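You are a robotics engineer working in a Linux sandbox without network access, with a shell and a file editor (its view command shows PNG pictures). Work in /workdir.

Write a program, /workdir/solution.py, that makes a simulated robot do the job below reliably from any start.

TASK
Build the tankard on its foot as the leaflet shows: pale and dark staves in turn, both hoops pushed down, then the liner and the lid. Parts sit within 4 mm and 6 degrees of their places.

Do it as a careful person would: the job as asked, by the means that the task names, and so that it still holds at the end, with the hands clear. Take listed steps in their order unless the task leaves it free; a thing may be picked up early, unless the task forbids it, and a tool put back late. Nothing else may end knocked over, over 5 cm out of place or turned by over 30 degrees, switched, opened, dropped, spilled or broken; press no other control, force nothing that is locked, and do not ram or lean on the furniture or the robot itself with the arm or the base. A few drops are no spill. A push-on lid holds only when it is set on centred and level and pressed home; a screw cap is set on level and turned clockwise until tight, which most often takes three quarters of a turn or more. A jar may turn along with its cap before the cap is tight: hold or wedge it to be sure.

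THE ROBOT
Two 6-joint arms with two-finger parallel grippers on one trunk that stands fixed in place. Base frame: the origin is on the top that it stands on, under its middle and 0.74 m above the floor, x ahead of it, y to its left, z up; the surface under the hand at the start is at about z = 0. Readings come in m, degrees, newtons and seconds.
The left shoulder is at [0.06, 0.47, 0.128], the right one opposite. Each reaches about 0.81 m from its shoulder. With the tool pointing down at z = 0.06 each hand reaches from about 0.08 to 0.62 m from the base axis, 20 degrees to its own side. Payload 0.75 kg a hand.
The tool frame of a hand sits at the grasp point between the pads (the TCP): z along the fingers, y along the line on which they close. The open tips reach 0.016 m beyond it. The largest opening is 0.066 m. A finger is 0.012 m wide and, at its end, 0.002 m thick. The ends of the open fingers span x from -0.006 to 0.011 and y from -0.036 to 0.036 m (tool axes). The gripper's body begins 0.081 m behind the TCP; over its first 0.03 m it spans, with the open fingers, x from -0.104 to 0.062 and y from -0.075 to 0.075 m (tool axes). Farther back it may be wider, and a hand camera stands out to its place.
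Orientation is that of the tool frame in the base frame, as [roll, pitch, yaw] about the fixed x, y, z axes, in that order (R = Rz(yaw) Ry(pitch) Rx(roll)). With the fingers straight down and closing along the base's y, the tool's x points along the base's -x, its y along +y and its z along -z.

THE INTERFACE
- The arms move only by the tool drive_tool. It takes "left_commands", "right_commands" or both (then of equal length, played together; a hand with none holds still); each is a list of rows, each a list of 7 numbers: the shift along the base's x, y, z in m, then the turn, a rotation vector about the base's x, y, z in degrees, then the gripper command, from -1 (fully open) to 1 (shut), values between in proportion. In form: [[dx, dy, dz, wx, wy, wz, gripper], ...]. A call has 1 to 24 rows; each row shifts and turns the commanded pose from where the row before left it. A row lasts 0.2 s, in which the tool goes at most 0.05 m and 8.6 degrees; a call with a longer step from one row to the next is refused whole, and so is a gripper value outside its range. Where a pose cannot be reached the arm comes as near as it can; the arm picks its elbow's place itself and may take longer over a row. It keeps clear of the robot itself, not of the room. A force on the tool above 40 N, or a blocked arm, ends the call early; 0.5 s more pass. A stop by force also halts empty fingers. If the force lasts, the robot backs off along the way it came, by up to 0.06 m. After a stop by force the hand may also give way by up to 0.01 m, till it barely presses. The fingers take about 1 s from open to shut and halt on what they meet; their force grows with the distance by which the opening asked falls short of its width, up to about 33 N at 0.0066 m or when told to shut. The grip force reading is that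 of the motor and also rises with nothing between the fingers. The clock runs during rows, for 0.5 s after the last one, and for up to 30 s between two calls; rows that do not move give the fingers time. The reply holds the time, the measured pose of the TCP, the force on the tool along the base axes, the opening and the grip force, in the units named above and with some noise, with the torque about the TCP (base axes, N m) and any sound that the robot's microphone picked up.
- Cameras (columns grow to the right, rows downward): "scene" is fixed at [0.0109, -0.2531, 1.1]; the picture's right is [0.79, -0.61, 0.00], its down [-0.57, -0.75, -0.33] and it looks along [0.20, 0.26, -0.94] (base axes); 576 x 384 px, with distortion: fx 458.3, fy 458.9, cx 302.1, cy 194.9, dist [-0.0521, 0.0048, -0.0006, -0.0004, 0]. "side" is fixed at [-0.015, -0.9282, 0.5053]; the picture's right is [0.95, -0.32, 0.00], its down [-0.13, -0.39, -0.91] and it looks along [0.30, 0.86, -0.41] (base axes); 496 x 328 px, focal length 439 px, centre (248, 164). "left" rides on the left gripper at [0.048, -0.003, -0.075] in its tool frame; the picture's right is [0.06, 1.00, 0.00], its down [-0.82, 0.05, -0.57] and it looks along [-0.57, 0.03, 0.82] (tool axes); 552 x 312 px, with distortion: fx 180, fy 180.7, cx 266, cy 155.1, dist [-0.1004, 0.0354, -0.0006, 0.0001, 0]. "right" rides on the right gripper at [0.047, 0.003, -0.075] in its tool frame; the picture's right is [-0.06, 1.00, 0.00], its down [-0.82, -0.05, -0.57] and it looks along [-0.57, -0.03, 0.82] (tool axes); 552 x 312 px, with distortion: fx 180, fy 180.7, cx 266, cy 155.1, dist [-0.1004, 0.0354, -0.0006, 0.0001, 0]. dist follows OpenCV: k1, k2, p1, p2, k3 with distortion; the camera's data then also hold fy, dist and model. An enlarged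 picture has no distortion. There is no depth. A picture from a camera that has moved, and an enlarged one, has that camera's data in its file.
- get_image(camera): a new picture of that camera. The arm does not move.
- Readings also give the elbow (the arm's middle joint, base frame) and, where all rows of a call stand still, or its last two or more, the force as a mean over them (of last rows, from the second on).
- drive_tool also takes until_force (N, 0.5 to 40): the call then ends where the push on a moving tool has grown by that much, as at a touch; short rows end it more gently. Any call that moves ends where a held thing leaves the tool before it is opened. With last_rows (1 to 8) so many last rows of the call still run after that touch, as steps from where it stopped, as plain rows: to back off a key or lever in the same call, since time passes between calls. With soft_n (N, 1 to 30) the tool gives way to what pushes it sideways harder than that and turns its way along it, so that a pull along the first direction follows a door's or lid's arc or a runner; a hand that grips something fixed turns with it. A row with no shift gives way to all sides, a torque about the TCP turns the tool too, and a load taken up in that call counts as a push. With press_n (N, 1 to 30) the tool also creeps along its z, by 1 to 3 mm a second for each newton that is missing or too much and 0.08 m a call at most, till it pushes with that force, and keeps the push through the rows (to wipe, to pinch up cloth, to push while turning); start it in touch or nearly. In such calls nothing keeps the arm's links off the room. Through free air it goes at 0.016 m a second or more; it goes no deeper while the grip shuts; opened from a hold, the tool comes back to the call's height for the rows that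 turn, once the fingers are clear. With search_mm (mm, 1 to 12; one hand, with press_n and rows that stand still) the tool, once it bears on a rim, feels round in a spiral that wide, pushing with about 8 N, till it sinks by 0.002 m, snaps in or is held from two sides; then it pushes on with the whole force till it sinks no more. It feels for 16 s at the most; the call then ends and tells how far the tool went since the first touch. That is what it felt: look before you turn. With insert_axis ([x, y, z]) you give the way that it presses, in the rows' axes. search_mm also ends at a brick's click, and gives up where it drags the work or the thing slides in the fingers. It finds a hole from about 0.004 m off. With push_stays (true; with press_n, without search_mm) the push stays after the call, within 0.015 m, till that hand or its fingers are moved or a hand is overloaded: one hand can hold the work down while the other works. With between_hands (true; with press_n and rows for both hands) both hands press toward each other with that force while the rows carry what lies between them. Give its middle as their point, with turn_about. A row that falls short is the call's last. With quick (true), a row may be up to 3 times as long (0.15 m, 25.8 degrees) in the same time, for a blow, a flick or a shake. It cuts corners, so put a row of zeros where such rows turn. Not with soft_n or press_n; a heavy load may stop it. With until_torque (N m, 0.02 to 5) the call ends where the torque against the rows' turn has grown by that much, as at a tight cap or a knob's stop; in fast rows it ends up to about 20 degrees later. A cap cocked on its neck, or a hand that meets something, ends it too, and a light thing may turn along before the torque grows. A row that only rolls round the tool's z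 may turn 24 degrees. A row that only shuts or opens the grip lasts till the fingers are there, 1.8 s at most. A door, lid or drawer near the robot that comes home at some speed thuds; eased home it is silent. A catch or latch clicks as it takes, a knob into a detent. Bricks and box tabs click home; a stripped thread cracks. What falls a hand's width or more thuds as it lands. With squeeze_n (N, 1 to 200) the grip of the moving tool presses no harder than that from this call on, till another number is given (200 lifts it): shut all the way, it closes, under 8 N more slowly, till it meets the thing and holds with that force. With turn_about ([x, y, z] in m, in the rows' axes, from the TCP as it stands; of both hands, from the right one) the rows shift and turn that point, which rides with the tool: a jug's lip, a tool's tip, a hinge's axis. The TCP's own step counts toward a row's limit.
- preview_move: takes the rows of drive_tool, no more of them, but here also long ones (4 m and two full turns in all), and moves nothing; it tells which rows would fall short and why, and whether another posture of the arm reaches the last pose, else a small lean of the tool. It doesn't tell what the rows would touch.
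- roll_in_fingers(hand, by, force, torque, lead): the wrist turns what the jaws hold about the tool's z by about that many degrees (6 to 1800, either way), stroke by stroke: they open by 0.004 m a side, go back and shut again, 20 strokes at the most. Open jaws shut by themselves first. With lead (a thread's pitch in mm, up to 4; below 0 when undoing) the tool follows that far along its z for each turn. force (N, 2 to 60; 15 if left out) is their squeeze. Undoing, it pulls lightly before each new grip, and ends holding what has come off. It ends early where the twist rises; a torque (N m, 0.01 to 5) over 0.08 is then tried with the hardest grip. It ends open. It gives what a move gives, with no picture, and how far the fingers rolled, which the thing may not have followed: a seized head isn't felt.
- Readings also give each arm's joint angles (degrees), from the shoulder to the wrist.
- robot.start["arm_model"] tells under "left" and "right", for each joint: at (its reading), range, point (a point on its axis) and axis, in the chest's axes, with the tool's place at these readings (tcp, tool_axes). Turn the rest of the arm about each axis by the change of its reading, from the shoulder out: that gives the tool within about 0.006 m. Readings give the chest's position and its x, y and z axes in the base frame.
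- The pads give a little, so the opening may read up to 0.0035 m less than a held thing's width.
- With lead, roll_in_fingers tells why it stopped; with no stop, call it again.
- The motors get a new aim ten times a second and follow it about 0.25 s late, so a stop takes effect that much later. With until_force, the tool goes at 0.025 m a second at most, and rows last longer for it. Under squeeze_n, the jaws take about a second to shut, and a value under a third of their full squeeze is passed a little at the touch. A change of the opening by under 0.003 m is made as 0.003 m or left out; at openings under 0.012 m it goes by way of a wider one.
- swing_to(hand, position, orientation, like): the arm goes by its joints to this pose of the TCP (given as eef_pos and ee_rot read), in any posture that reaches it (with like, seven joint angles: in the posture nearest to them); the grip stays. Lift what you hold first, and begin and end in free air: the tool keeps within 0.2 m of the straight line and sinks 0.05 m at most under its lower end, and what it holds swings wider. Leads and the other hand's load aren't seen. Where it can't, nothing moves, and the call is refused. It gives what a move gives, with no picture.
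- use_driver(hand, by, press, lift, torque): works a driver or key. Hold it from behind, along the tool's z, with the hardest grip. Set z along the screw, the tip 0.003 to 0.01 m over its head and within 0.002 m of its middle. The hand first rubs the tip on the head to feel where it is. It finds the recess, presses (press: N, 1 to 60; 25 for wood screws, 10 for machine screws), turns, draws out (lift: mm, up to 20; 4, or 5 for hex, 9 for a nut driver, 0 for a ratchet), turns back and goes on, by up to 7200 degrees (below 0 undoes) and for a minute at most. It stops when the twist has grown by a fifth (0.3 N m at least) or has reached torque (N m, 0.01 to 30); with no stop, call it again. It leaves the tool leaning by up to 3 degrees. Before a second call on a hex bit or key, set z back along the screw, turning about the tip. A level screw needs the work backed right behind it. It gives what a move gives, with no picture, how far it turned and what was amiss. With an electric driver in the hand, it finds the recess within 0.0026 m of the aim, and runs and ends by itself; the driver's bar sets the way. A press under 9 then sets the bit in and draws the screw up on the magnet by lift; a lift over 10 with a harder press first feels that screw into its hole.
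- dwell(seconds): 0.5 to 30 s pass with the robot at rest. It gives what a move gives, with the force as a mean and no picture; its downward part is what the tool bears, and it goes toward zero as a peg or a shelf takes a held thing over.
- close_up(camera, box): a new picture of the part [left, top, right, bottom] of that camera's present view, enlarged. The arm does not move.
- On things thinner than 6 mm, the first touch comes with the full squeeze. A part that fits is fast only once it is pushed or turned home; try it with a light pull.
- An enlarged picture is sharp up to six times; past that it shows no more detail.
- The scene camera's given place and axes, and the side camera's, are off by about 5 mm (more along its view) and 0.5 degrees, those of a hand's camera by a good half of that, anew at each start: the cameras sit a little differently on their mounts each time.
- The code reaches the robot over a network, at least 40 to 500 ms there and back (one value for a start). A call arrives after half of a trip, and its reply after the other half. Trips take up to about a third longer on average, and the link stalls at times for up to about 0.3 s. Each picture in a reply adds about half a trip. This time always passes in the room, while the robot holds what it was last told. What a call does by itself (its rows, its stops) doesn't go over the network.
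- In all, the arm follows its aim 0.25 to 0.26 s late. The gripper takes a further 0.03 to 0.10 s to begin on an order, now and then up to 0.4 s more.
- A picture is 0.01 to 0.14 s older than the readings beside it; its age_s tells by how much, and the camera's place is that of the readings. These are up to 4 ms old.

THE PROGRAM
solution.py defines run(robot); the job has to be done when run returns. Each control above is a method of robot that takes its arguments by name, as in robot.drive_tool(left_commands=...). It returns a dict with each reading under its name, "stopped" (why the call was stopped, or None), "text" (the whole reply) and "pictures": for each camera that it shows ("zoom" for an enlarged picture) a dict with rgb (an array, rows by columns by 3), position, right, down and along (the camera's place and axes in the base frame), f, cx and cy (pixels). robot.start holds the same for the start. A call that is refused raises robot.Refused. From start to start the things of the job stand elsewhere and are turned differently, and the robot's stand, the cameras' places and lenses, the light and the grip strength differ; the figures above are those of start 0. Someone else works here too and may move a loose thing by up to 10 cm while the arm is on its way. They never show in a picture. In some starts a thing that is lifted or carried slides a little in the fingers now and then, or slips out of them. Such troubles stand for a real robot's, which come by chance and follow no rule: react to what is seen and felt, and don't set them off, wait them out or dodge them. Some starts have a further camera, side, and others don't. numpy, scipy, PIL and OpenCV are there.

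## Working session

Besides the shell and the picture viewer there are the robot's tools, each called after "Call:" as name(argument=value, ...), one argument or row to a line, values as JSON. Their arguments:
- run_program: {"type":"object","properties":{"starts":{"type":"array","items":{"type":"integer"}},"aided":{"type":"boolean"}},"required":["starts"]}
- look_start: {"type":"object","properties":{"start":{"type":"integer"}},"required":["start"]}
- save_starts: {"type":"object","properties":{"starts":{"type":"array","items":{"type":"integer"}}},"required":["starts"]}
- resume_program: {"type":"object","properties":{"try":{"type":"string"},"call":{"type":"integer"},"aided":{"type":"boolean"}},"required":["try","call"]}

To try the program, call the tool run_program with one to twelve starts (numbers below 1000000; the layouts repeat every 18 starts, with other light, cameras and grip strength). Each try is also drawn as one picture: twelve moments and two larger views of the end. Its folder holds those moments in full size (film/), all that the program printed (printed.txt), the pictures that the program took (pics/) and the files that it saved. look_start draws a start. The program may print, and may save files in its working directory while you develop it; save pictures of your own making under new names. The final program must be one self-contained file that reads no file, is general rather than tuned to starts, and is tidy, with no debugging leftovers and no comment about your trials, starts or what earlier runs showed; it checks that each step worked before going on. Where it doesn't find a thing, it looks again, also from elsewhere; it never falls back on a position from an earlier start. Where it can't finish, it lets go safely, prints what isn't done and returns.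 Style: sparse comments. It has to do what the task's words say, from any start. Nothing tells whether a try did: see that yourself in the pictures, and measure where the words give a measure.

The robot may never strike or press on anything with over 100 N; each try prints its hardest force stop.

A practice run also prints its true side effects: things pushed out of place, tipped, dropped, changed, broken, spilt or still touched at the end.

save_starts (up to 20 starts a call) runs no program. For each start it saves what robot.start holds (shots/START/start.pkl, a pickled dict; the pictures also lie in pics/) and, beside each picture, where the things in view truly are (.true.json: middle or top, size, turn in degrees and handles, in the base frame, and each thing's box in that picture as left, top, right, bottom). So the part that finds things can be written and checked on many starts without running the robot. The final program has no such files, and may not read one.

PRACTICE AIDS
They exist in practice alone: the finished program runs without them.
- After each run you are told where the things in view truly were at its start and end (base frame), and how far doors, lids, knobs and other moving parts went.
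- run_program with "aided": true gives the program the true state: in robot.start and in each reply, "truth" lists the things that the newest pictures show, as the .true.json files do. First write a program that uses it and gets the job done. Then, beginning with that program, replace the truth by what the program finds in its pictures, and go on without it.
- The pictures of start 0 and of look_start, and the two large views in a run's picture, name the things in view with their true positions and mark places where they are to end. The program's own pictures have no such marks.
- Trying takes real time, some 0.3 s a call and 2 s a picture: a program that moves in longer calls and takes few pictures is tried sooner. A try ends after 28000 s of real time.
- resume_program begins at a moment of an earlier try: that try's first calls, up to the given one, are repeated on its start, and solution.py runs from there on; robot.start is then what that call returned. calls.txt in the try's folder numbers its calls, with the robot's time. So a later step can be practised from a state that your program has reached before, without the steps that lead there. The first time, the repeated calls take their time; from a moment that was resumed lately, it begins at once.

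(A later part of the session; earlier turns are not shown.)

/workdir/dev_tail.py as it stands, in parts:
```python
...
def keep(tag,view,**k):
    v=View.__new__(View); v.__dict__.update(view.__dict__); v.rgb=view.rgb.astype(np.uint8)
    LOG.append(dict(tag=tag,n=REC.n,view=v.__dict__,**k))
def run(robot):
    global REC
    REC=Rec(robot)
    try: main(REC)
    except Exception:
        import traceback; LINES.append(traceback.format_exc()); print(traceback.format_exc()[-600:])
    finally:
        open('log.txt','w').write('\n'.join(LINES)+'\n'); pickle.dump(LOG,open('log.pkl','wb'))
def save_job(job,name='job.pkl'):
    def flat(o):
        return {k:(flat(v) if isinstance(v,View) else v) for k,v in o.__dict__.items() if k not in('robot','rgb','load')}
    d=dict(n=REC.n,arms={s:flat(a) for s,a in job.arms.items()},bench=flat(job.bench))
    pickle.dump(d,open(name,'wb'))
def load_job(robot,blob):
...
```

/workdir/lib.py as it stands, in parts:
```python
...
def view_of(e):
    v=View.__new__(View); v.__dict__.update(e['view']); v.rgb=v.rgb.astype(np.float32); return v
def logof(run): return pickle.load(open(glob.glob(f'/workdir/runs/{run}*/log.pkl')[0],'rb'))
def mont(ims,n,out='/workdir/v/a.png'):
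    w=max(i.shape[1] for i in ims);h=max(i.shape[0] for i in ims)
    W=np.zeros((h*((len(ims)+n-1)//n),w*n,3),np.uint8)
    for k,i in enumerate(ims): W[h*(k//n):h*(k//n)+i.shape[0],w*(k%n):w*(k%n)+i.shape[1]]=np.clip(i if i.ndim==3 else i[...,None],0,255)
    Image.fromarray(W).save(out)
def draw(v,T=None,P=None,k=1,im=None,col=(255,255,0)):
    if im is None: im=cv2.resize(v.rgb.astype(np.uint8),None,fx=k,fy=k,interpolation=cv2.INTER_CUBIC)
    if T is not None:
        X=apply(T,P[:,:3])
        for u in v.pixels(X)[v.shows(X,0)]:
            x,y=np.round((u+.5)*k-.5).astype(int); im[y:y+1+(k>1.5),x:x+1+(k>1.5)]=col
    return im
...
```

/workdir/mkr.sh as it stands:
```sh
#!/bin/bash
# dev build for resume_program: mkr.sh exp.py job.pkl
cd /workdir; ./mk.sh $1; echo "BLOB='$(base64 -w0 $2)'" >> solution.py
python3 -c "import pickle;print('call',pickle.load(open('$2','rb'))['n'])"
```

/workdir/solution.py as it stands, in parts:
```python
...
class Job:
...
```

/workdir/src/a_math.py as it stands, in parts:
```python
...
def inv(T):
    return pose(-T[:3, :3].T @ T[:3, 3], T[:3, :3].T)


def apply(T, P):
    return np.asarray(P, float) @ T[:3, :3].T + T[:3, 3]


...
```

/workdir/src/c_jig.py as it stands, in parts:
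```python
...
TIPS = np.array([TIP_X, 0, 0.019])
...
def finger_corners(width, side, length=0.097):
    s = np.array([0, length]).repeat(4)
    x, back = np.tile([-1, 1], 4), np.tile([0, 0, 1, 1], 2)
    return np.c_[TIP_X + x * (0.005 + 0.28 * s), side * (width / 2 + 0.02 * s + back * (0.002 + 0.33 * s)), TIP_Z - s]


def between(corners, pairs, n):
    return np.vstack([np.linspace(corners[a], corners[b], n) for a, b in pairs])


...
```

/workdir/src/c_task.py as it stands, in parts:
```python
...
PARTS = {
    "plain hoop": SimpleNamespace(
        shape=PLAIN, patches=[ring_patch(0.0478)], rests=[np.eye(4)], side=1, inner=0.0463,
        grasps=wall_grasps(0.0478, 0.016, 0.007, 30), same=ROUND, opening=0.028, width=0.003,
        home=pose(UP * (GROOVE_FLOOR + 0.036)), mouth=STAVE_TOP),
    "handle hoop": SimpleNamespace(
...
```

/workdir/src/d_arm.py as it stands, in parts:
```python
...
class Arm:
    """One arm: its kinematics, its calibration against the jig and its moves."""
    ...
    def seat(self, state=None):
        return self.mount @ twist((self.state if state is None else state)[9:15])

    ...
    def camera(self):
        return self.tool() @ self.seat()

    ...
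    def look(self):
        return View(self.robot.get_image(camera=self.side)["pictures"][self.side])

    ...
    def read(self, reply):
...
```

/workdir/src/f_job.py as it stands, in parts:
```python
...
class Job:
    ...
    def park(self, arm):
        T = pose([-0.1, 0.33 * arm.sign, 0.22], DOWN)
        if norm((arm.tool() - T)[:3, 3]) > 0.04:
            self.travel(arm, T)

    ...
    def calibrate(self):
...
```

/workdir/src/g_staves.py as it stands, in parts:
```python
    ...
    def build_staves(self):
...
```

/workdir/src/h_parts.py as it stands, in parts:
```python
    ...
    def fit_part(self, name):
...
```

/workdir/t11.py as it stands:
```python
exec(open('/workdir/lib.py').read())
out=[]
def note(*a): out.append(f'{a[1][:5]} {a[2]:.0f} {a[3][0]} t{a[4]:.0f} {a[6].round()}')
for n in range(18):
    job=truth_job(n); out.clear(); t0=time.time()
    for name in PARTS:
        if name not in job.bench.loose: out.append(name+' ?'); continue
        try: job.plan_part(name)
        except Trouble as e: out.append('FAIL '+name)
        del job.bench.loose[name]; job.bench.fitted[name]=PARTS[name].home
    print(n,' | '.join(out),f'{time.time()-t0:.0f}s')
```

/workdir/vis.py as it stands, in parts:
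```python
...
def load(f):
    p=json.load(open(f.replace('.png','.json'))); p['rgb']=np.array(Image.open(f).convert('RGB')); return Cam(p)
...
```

```bash
cd /workdir
cat > e10.py <<'E'

def main(robot):
    job=load_job(robot,BLOB)
    try:
        for name in PARTS:
            if name not in job.bench.fitted:
                job.fit_part(name); save_job(job,name.split()[0]+'.pkl')
        for arm in job.arms.values(): job.park(arm)
    except Trouble as e:
        note('TROUBLE',str(e)); print(e)
        for arm in job.arms.values(): keep('fail',arm.look(),cam=arm.camera())
E
cat > e11.py <<'E'

def main(robot):
    job=Job(robot); job.calibrate()
    try:
        job.build_staves(); save_job(job)
        for name in PARTS:
            job.fit_part(name); save_job(job,name.split()[0]+'.pkl')
        for arm in job.arms.values(): job.park(arm)
    except Trouble as e:
        note('TROUBLE',str(e)); print(e)
        for arm in job.arms.values(): keep('fail',arm.look(),cam=arm.camera())
E
./mkr.sh e10.py runs/013_start0/job.pkl
```

```text
call 324
```

Call:
resume_program(
  try="013_start0",
  call=324,
)

```text
start 0: the program ran to its end; ended at 720 s after 113 calls; force stops 0; side effects: tk handle is still touched; picture: runs/018_start0/film.png
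truly, at the start (base frame, m): pale stave middle [0.212, 0.105, 0.067], turned -180.0 degrees; pale stave middle [0.257, 0.105, 0.067], turned -180.0 degrees; pale stave middle [0.302, 0.105, 0.067], turned -180.0 degrees; pale stave middle [0.347, 0.105, 0.067], turned -180.0 degrees; pale stave middle [0.392, 0.105, 0.067], turned -180.0 degrees; pale stave middle [0.437, 0.105, 0.067], turned -180.0 degrees; dark stave middle [0.213, -0.184, 0.067], turned 0.0 degrees; dark stave middle [0.258, -0.184, 0.067], turned 0.0 degrees; dark stave middle [0.303, -0.184, 0.067], turned 0.0 degrees; dark stave middle [0.348, -0.184, 0.067], turned 0.0 degrees; dark stave middle [0.393, -0.184, 0.067], turned 0.0 degrees; dark stave middle [0.438, -0.184, 0.067], turned 0.0 degrees; plain hoop middle [0.119, 0.286, 0.008], turned 166.0 degrees; handle hoop middle [0.339, -0.383, 0.016], turned -160.0 degrees; steel liner middle [0.329, 0.244, 0.064], turned 71.0 degrees; tankard lid middle [0.498, -0.362, 0.022], turned -164.0 degrees
truly, at the end (base frame, m): pale stave middle [0.269, 0.018, 0.068], turned -146.0 degrees; pale stave middle [0.248, -0.017, 0.071], turned -94.0 degrees; pale stave middle [0.264, -0.049, 0.09], turned -27.0 degrees; pale stave middle [0.302, -0.045, 0.106], turned 35.0 degrees; pale stave middle [0.323, -0.008, 0.103], turned 85.0 degrees; pale stave middle [0.306, 0.023, 0.084], turned 152.0 degrees; dark stave middle [0.254, 0.002, 0.067], turned -121.0 degrees; dark stave middle [0.251, -0.036, 0.079], turned -63.0 degrees; dark stave middle [0.283, -0.052, 0.1], turned 7.0 degrees; dark stave middle [0.317, -0.028, 0.108], turned 59.0 degrees; dark stave middle [0.287, 0.026, 0.074], turned -174.0 degrees; dark stave middle [0.319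, 0.011, 0.094], turned 116.0 degrees; plain hoop middle [0.293, -0.019, 0.072], turned 155.0 degrees; handle hoop middle [0.344, -0.042, 0.126], turned -82.0 degrees; steel liner middle [0.329, 0.244, 0.064], turned 71.0 degrees; tankard lid middle [0.498, -0.362, 0.022], turned -164.0 degrees
it is not seen in the fingers
```

```bash
cd /workdir; cut -c1-150 runs/018_start0/log.txt
```

```text
[328] see left 54 0.34 [15.98 -5.37  3.28 -0.91  1.87  0.31]
[328] SPOT handle hoop [-2. 80. 61.] [-7.37 64.02 64.28] 0.34
[329] see left 34 0.14 [-7.98 16.45  2.63  0.12 -1.11  2.86]
[329] SPOT handle hoop [ 46. 104.  16.] [ 38.53 120.69  13.37] 0.14
[330] see left 154 0.78 [-1.44 -2.56 -1.12 -0.56  1.24  0.13]
[330] SPOT plain hoop [-202.  328.    0.] [-203.44  325.44   -1.12] 0.78
[331] see left 181 0.79 [ 0.59 -2.75  2.15  0.22  0.14  2.11]
[331] SPOT liner [  6. 288.   0.] [  6.59 285.25   2.15] 0.79
[332] see left 18 0.21 [-2.64  1.94 -1.39  0.34  0.59  0.11]
[332] SPOT lid [ -30. -472.    0.] [ -32.64 -470.06   -1.39] 0.21
[333] see left 10 0.09 [ 3.59  4.23 -1.7  -0.01 -0.16  0.06]
[333] SPOT lid [-406.  272.    0.] [-402.41  276.23   -1.7 ] 0.09
[333] PLAN plain hoop 12.30 left 10.00 -179.88 [-46.53  11.04]
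[336] see left 91 0.57 [-2.11  0.78 -0.46  1.22  1.04  0.27]
[338] settle [-0.72 -0.99 -0.  ] 0.95 [-0.39 -0.29 -0.05  0.13  0.28 -0.18] [1 1 1 1 1 1]
[339] width 2.50 [-0.99  0.28  0.55]
[340] STOP drive_tool stopped in row 6 (left hand): the held thing left the tool; the commanded pose is now the measured one t: 586.6
left_eef_pos: [0.0668, 0.2806, 0.0687]
left_ee_rot: [-179.3, 14.0, 91.7]
left_contact_force: [2.9, -2.1, 2.2]
left_moment: [0.29, 0.12, 0.02]
left_grip_width: 0.0
left_finger_force: 25.6
left_joint angles: [86.8, -34.4, 0.0, 153.7, 1.5, 46.8, -2.6]
left_elbow: [0.0533, 0.5899, 0.4091]
right_eef_pos: [0.2162, -0.3675, 0.2212]
right_ee_rot: [177.9, 0.4, 177.0]
right_contact_force: [-0.8, 1.1, 0.3]
right_moment: [-0.11, -0.02, -0.04]
right_grip_width: 0.0236
right_finger_force: 0.1
right_joint angles: [31.6, -34.0, 0.0, 121.9, 1.5, 90.6, 34.6]
right_elbow: [-0.0411, -0.532, 0.4101]
left joints allow a turn about the tool's z of: [170.0, -170.0]
chest position: [-0.0001, 0.0001, 0.1283]
chest axes: [[1.0, 0.0, 0.0], [0.0, 1.0, 0.0], [0.0, 0.0, 1.0]]
stopped in row 6 (left hand): the held thing left the tool; the commanded pose is now the measured one
[340] TEXT ['stopped in row 6 (left hand): the held thing left the tool; the commanded pose is now the measured one']
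[340] LOST it slipped out of the fingers
[344] see left 57 0.35 [16.12 -8.97  3.94 -0.57  1.35 -0.4 ]
[344] SPOT handle hoop [ 2. 80. 61.] [-6.97 63.88 64.94] 0.35
[345] see left 30 0.14 [-5.83 16.32  4.6   0.66 -1.73 -0.12]
[345] SPOT handle hoop [ 46. 104.  16.] [ 37.25 118.95  11.4 ] 0.14
[346] see left 152 0.77 [ 0.03 -1.09 -0.84 -0.52  1.24  0.21]
[346] SPOT plain hoop [-210.  324.    0.] [-209.97  322.91   -0.84] 0.77
[347] see left 19 0.20 [-6.36 10.73 -3.46 -0.62  2.66 -0.16]
[347] SPOT lid [ -18. -476.    0.] [ -24.36 -465.27   -3.46] 0.20
[348] see left 7 0.06 [ 2.36 -6.08  0.3  -0.41  0.5   0.04]
[348] SPOT lid [-406.  252.    0.] [-403.64  245.92    0.3 ] 0.06
[348] PLAN plain hoop 12.14 left 10.00 -179.79 [-46.53  11.04]
[351] see left 98 0.59 [-2.23  0.96 -0.85  1.32  0.98  0.31]
[353] settle [0.6  1.06 0.  ] 2.15 [ 0.22 -0.39 -0.2   0.14  0.09  0.25] [1 1 1 1 1 1]
[354] settle [ 0.45  1.06 -0.  ] 1.86 [ 0.22 -0.36 -0.16  0.14  0.07  0.25] [1 0 0 1 0 1]
[355] settle [ 0.71 -0.02 -0.  ] 1.26 [-0.11 -0.27 -0.06  0.14 -0.14 -0.16] [1 0 0 1 0 1]
[356] width 2.50 [-0.   -1.51  0.97]
[362] fix right (424, 0.83) [ 0.75  0.67 -0.52  0.03  0.12 -0.04]
[363] see left 81 0.62 [-0.34  1.63 -0.71 -0.5   0.45 -0.58]
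[364] fix left (413, 0.56) [-0.11  0.59  1.04 -0.09 -0.02  0.  ]
[364] see left 79 0.61 [-0.05 -0.02 -0.02  0.04 -0.02  0.02]
[365] see right 101 0.65 [-0.99 -3.57  1.22 -1.83 -0.14  1.43]
[365] fused [ 0.16 -1.05  0.95 -0.89 -0.19  0.45]
[367] settle [ 0.21 -0.43  0.  ] 0.41 [ 0.15  0.88 -0.42 -0.46  0.38  0.12] [1 1 1 1 1 1]
[368] entry [ -0.17   0.29 -14.3 ]
[373] fix left (336, 0.72) [ 0.17  0.64 -1.09  0.14 -0.05 -0.01]
[375] see left 69 0.64 [ 1.11 -1.14 -1.02 -0.54 -1.53  0.  ]
[375] see right 72 0.65 [ 1.23  2.14  0.47 -0.16  0.32 -0.18]
[375] INSPECT plain hoop [ 0.08  0.61  1.13 -0.37 -0.59 -0.01]
[378] fix left (194, 0.8) [ 0.26 -0.16  0.08 -0.03  0.08  0.08]
[379] settle [ 0.99 -0.03  0.  ] 9.73 [-0.    0.09  0.07  0.29 -0.46 -0.23] [1 1 1 1 1 1]
[381] PUSH plain hoop left -245.46 [-3.9  -0.61  0.21] [-4.4 12.2  6.8]
[385] fix left (379, 0.74) [ 0.13  0.06  0.04  0.09 -0.07  0.02]
[387] see left 65 0.59 [ 1.52 -1.21 -1.14 -0.44 -1.84 -0.89]
[387] see right 67 0.62 [ 1.52  2.38  1.21  0.24  0.34 -1.27]
[387] INSPECT plain hoop [ 0.17  0.88  1.61 -0.13 -0.62 -3.77]
[392] see right 80 0.27 [-1.62 -2.22 -2.11 -1.97  3.61  1.99]
[392] SPOT handle hoop [  54. -328.   16.] [  56.28 -329.54   18.11] 0.27
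[393] see right 30 0.10 [-1.37  1.17 -3.61 -3.33  2.3   3.63]
[393] SPOT handle hoop [ 102. -312.   61.] [ 101.11 -310.43   57.39] 0.10
[394] see right 78 0.67 [ 3.24 -4.3  -0.51 -0.93  3.37  2.69]
[394] SPOT lid [ 174. -316.    0.] [ 177.24 -320.3    -0.51] 0.67
[397] see right 36 0.25 [14.54  8.69  3.48 -0.94 -1.36 -1.03]
[397] SPOT handle hoop [  2. -64.  61.] [ -6.69 -49.46  64.48] 0.25
[398] see right 19 0.09 [ 0.08  0.32 -0.63  0.14  0.97 -5.92]
[398] SPOT handle hoop [ 102. -292.   61.] [ 102.19 -291.73   60.37] 0.09
[403] see right 63 0.28 [ 3.43  0.03  1.82 -2.91  0.9  -7.23]
[403] SPOT handle hoop [  50. -332.   16.] [  46.62 -332.57   14.18] 0.28
[404] see right 23 0.09 [-6.05 -0.75 -2.42  1.13  1.29 -6.5 ]
[404] SPOT handle hoop [ 122. -296.   16.] [ 117.85 -291.54   18.42] 0.09
[407] see right 22 0.09 [ 0.63  0.12  0.46 -1.66 -0.27  0.29]
[407] SPOT handle hoop [  70. -284.   61.] [  70.63 -284.1    61.46] 0.09
[410] see right 56 0.41 [13.39 11.6   0.95  0.27  2.53 -2.  ]
[410] SPOT handle hoop [ -2. -60.  61.] [-11.1  -44.8   61.95] 0.41
[411] see right 37 0.13 [16.77  1.15 -6.88  2.38  2.84 -0.24]
[411] SPOT handle hoop [ -62.  -116.    22.2] [ -48.92 -103.52   23.99] 0.13
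[414] see right 45 0.20 [-2.7  -0.25  1.37  0.72 -0.77  4.36]
[414] SPOT handle hoop [ -74.  -116.    22.2] [ -76.16 -118.14   22.14] 0.20
[417] see right 198 0.66 [ 2.99 -7.18  0.76  4.61 -0.49  8.22]
[417] SPOT handle hoop [  46.  -340.    22.2] [  42.51 -333.33   24.27] 0.66
[417] PLAN handle hoop 1.57 right 0.00 -160.63 [ 41.41 -19.87]
[420] see right 159 0.70 [-2.31  1.16  0.72  0.32  0.18  0.91]
[422] settle [ 1.04  1.99 -0.  ] 0.20 [ 0.32  0.11 -0.25  0.07  0.09  0.15] [1 1 1 1 1 1]
[423] settle [2.13 1.27 0.  ] -1.52 [ 0.12  0.7  -0.64  0.16  0.33 -0.09] [1 1 1 1 1 1]
[424] settle [-1.97  0.49  0.01] -2.24 [ 0.02  0.34  0.26  0.11  0.15 -0.12] [1 1 1 1 1 1]
[425] settle [ 2.09  0.12 -0.  ] 0.21 [ 0.1   0.27 -0.5  -0.12  0.16  0.08] [0 1 1 0 1 0]
[426] settle [-1.38  0.04  0.  ] -0.84 [ 0.06  0.28  0.   -0.08  0.36  0.07] [0 1 1 0 1 0]
[427] settle [ 1.81  0.09 -0.  ] 0.18 [ 0.09  0.13 -0.33 -0.1  -0.01  0.07] [0 1 1 0 1 0]
[428] settle [ 1.87  0.07 -0.  ] 0.06 [ 0.11  0.08 -0.26 -0.14 -0.11  0.05] [0 1 1 0 1 0]
[429] width 1.50 [ 1.4   0.55 -0.51]
[434] fix left (210, 0.44) [ 0.14 -0.08 -0.07 -0.02  0.01 -0.03]
[435] see right 48 0.29 [-5.76  3.02  1.62  0.36 -0.59 -3.46]
[435] see right 34 0.23 [-0.34 -0.24 -0.64  2.95  1.65 -1.51]
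[435] TROUBLE it is not seen in the fingers
```

View /workdir/runs/018_start0/film.png

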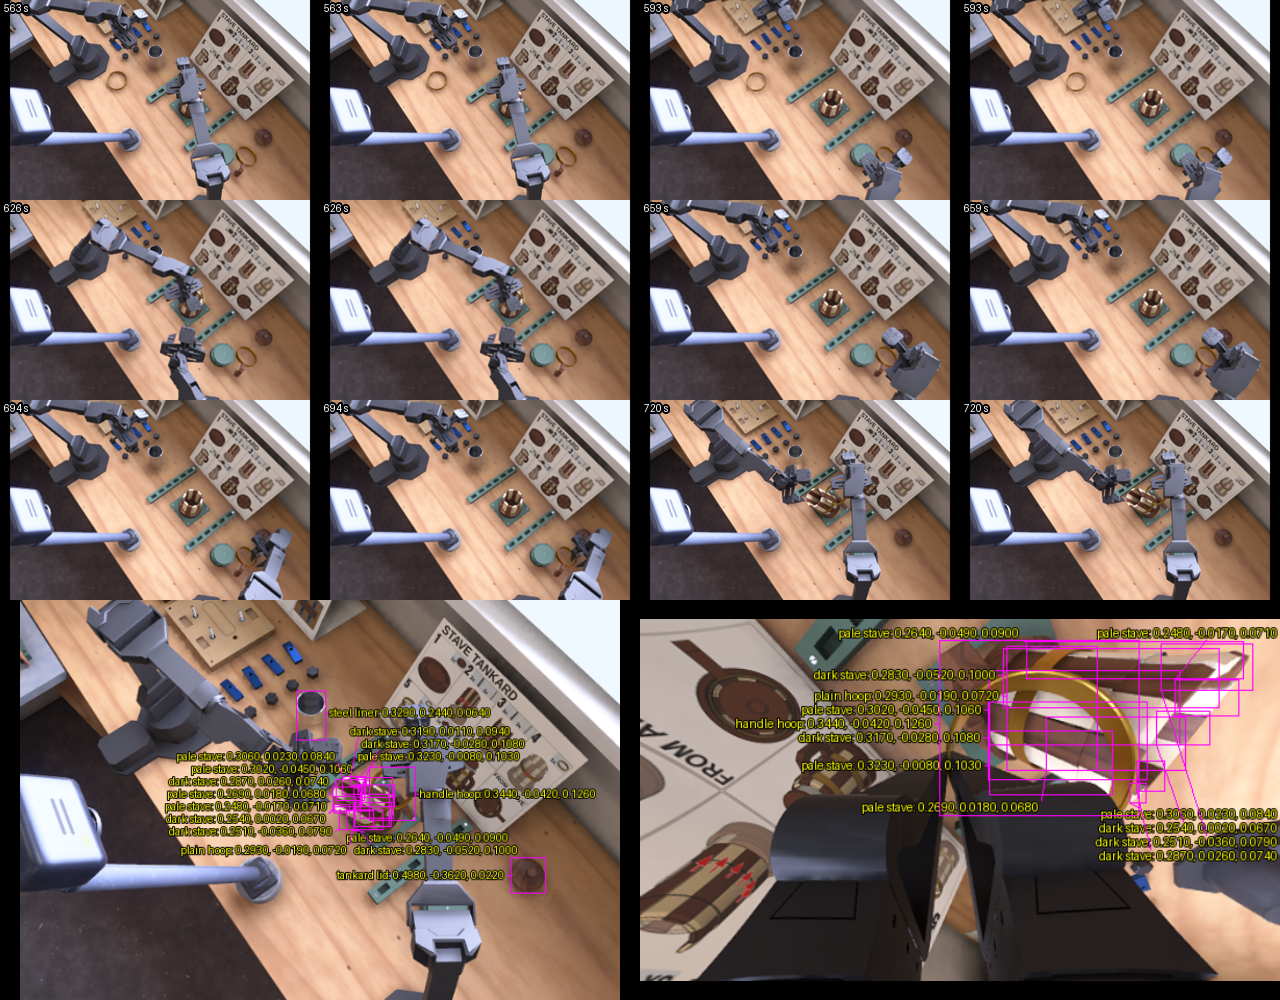

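```bash
cd /workdir && python3 - <<'E'
exec(open('/workdir/lib.py').read())
L=logof('018')
ims=[]
for e in L:
    if (e['n'],e['tag']) in ((336,'see'),(363,'see'),(365,'see'),(420,'see'),(434,'fix'),(435,'see'),(378,'fix'),(373,'fix')):
        v=view_of(e); im=draw(v,e['T'],e['E'],1.1,col=(0,255,255)); cv2.putText(im,str(e['n']),(5,20),0,.6,(255,255,0),2); ims.append(im)
mont(ims,3)
E
```

```text
(no output)
```

View /workdir/v/a.png

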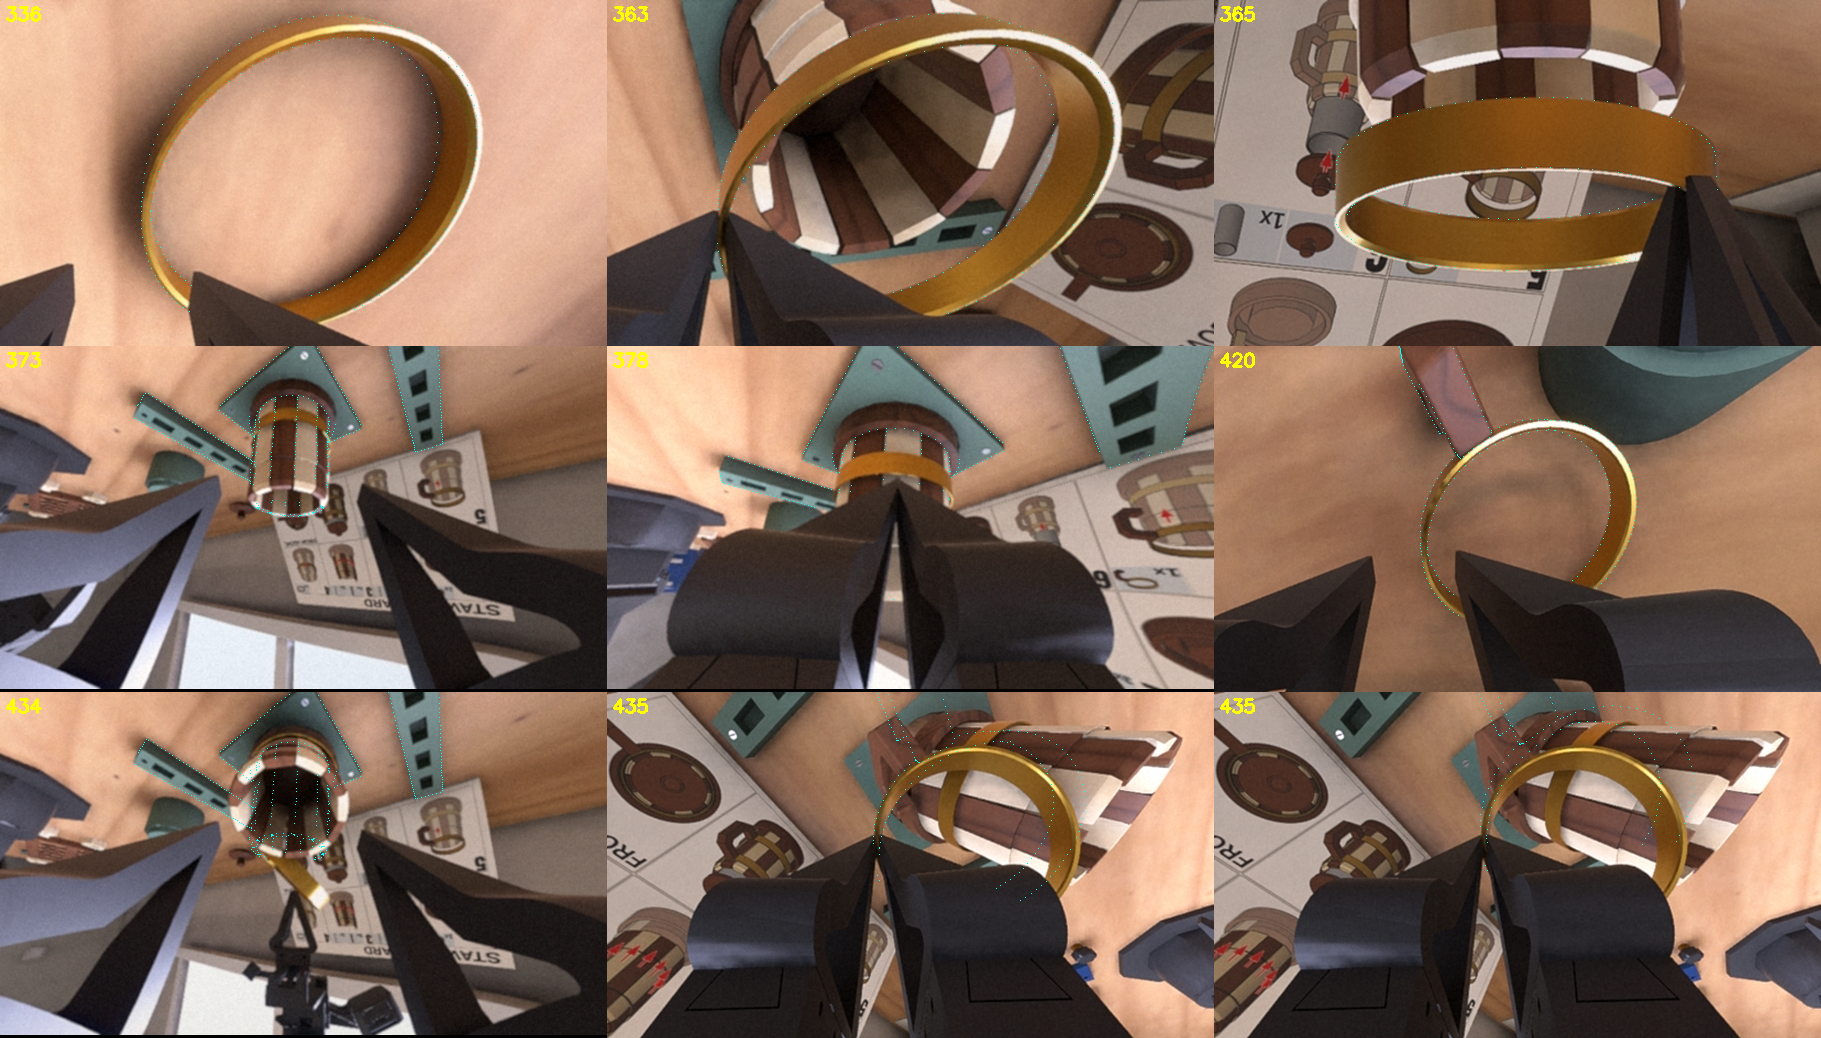

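```bash
cd /workdir && cat > t9.py <<'E'
exec(open('/workdir/lib.py').read())
L=logof('018'); job=pickle.load(open('runs/018_start0/plain.pkl','rb'))
a=Arm.__new__(Arm); a.__dict__.update(job['arms'][1])
own=[e for e in L if e['n']==364 and e['tag']=='see'][0]; e=[e for e in L if e['n']==365][0]
tool=own['cam']@inv(a.seat()); T=inv(e['cam'])@tool
v=view_of(e)
P=np.vstack([between(finger_corners(.0025,s)+[0,0,.003],[(0,1),(0,2),(1,3),(2,3),(0,4),(1,5),(2,6),(3,7)],30) for s in (1,-1)])
im=draw(v,k=6); im2=draw(v,T,P,6,col=(0,255,255))
print(apply(inv(e['cam']@e['T'])@tool,TIPS)*1e3,apply(inv(own['cam']@own['T'])@tool,TIPS)*1e3)
v2=view_of(own); im3=draw(v2,inv(a.seat()),P,6,col=(0,255,255))
mont([im[700:1400,2250:2850],im2[700:1400,2250:2850],im3[800:1500,350:950]],3)
E
python3 t9.py
```

```text
[49.2   3.55  9.79] [48.14  1.53 10.99]
```

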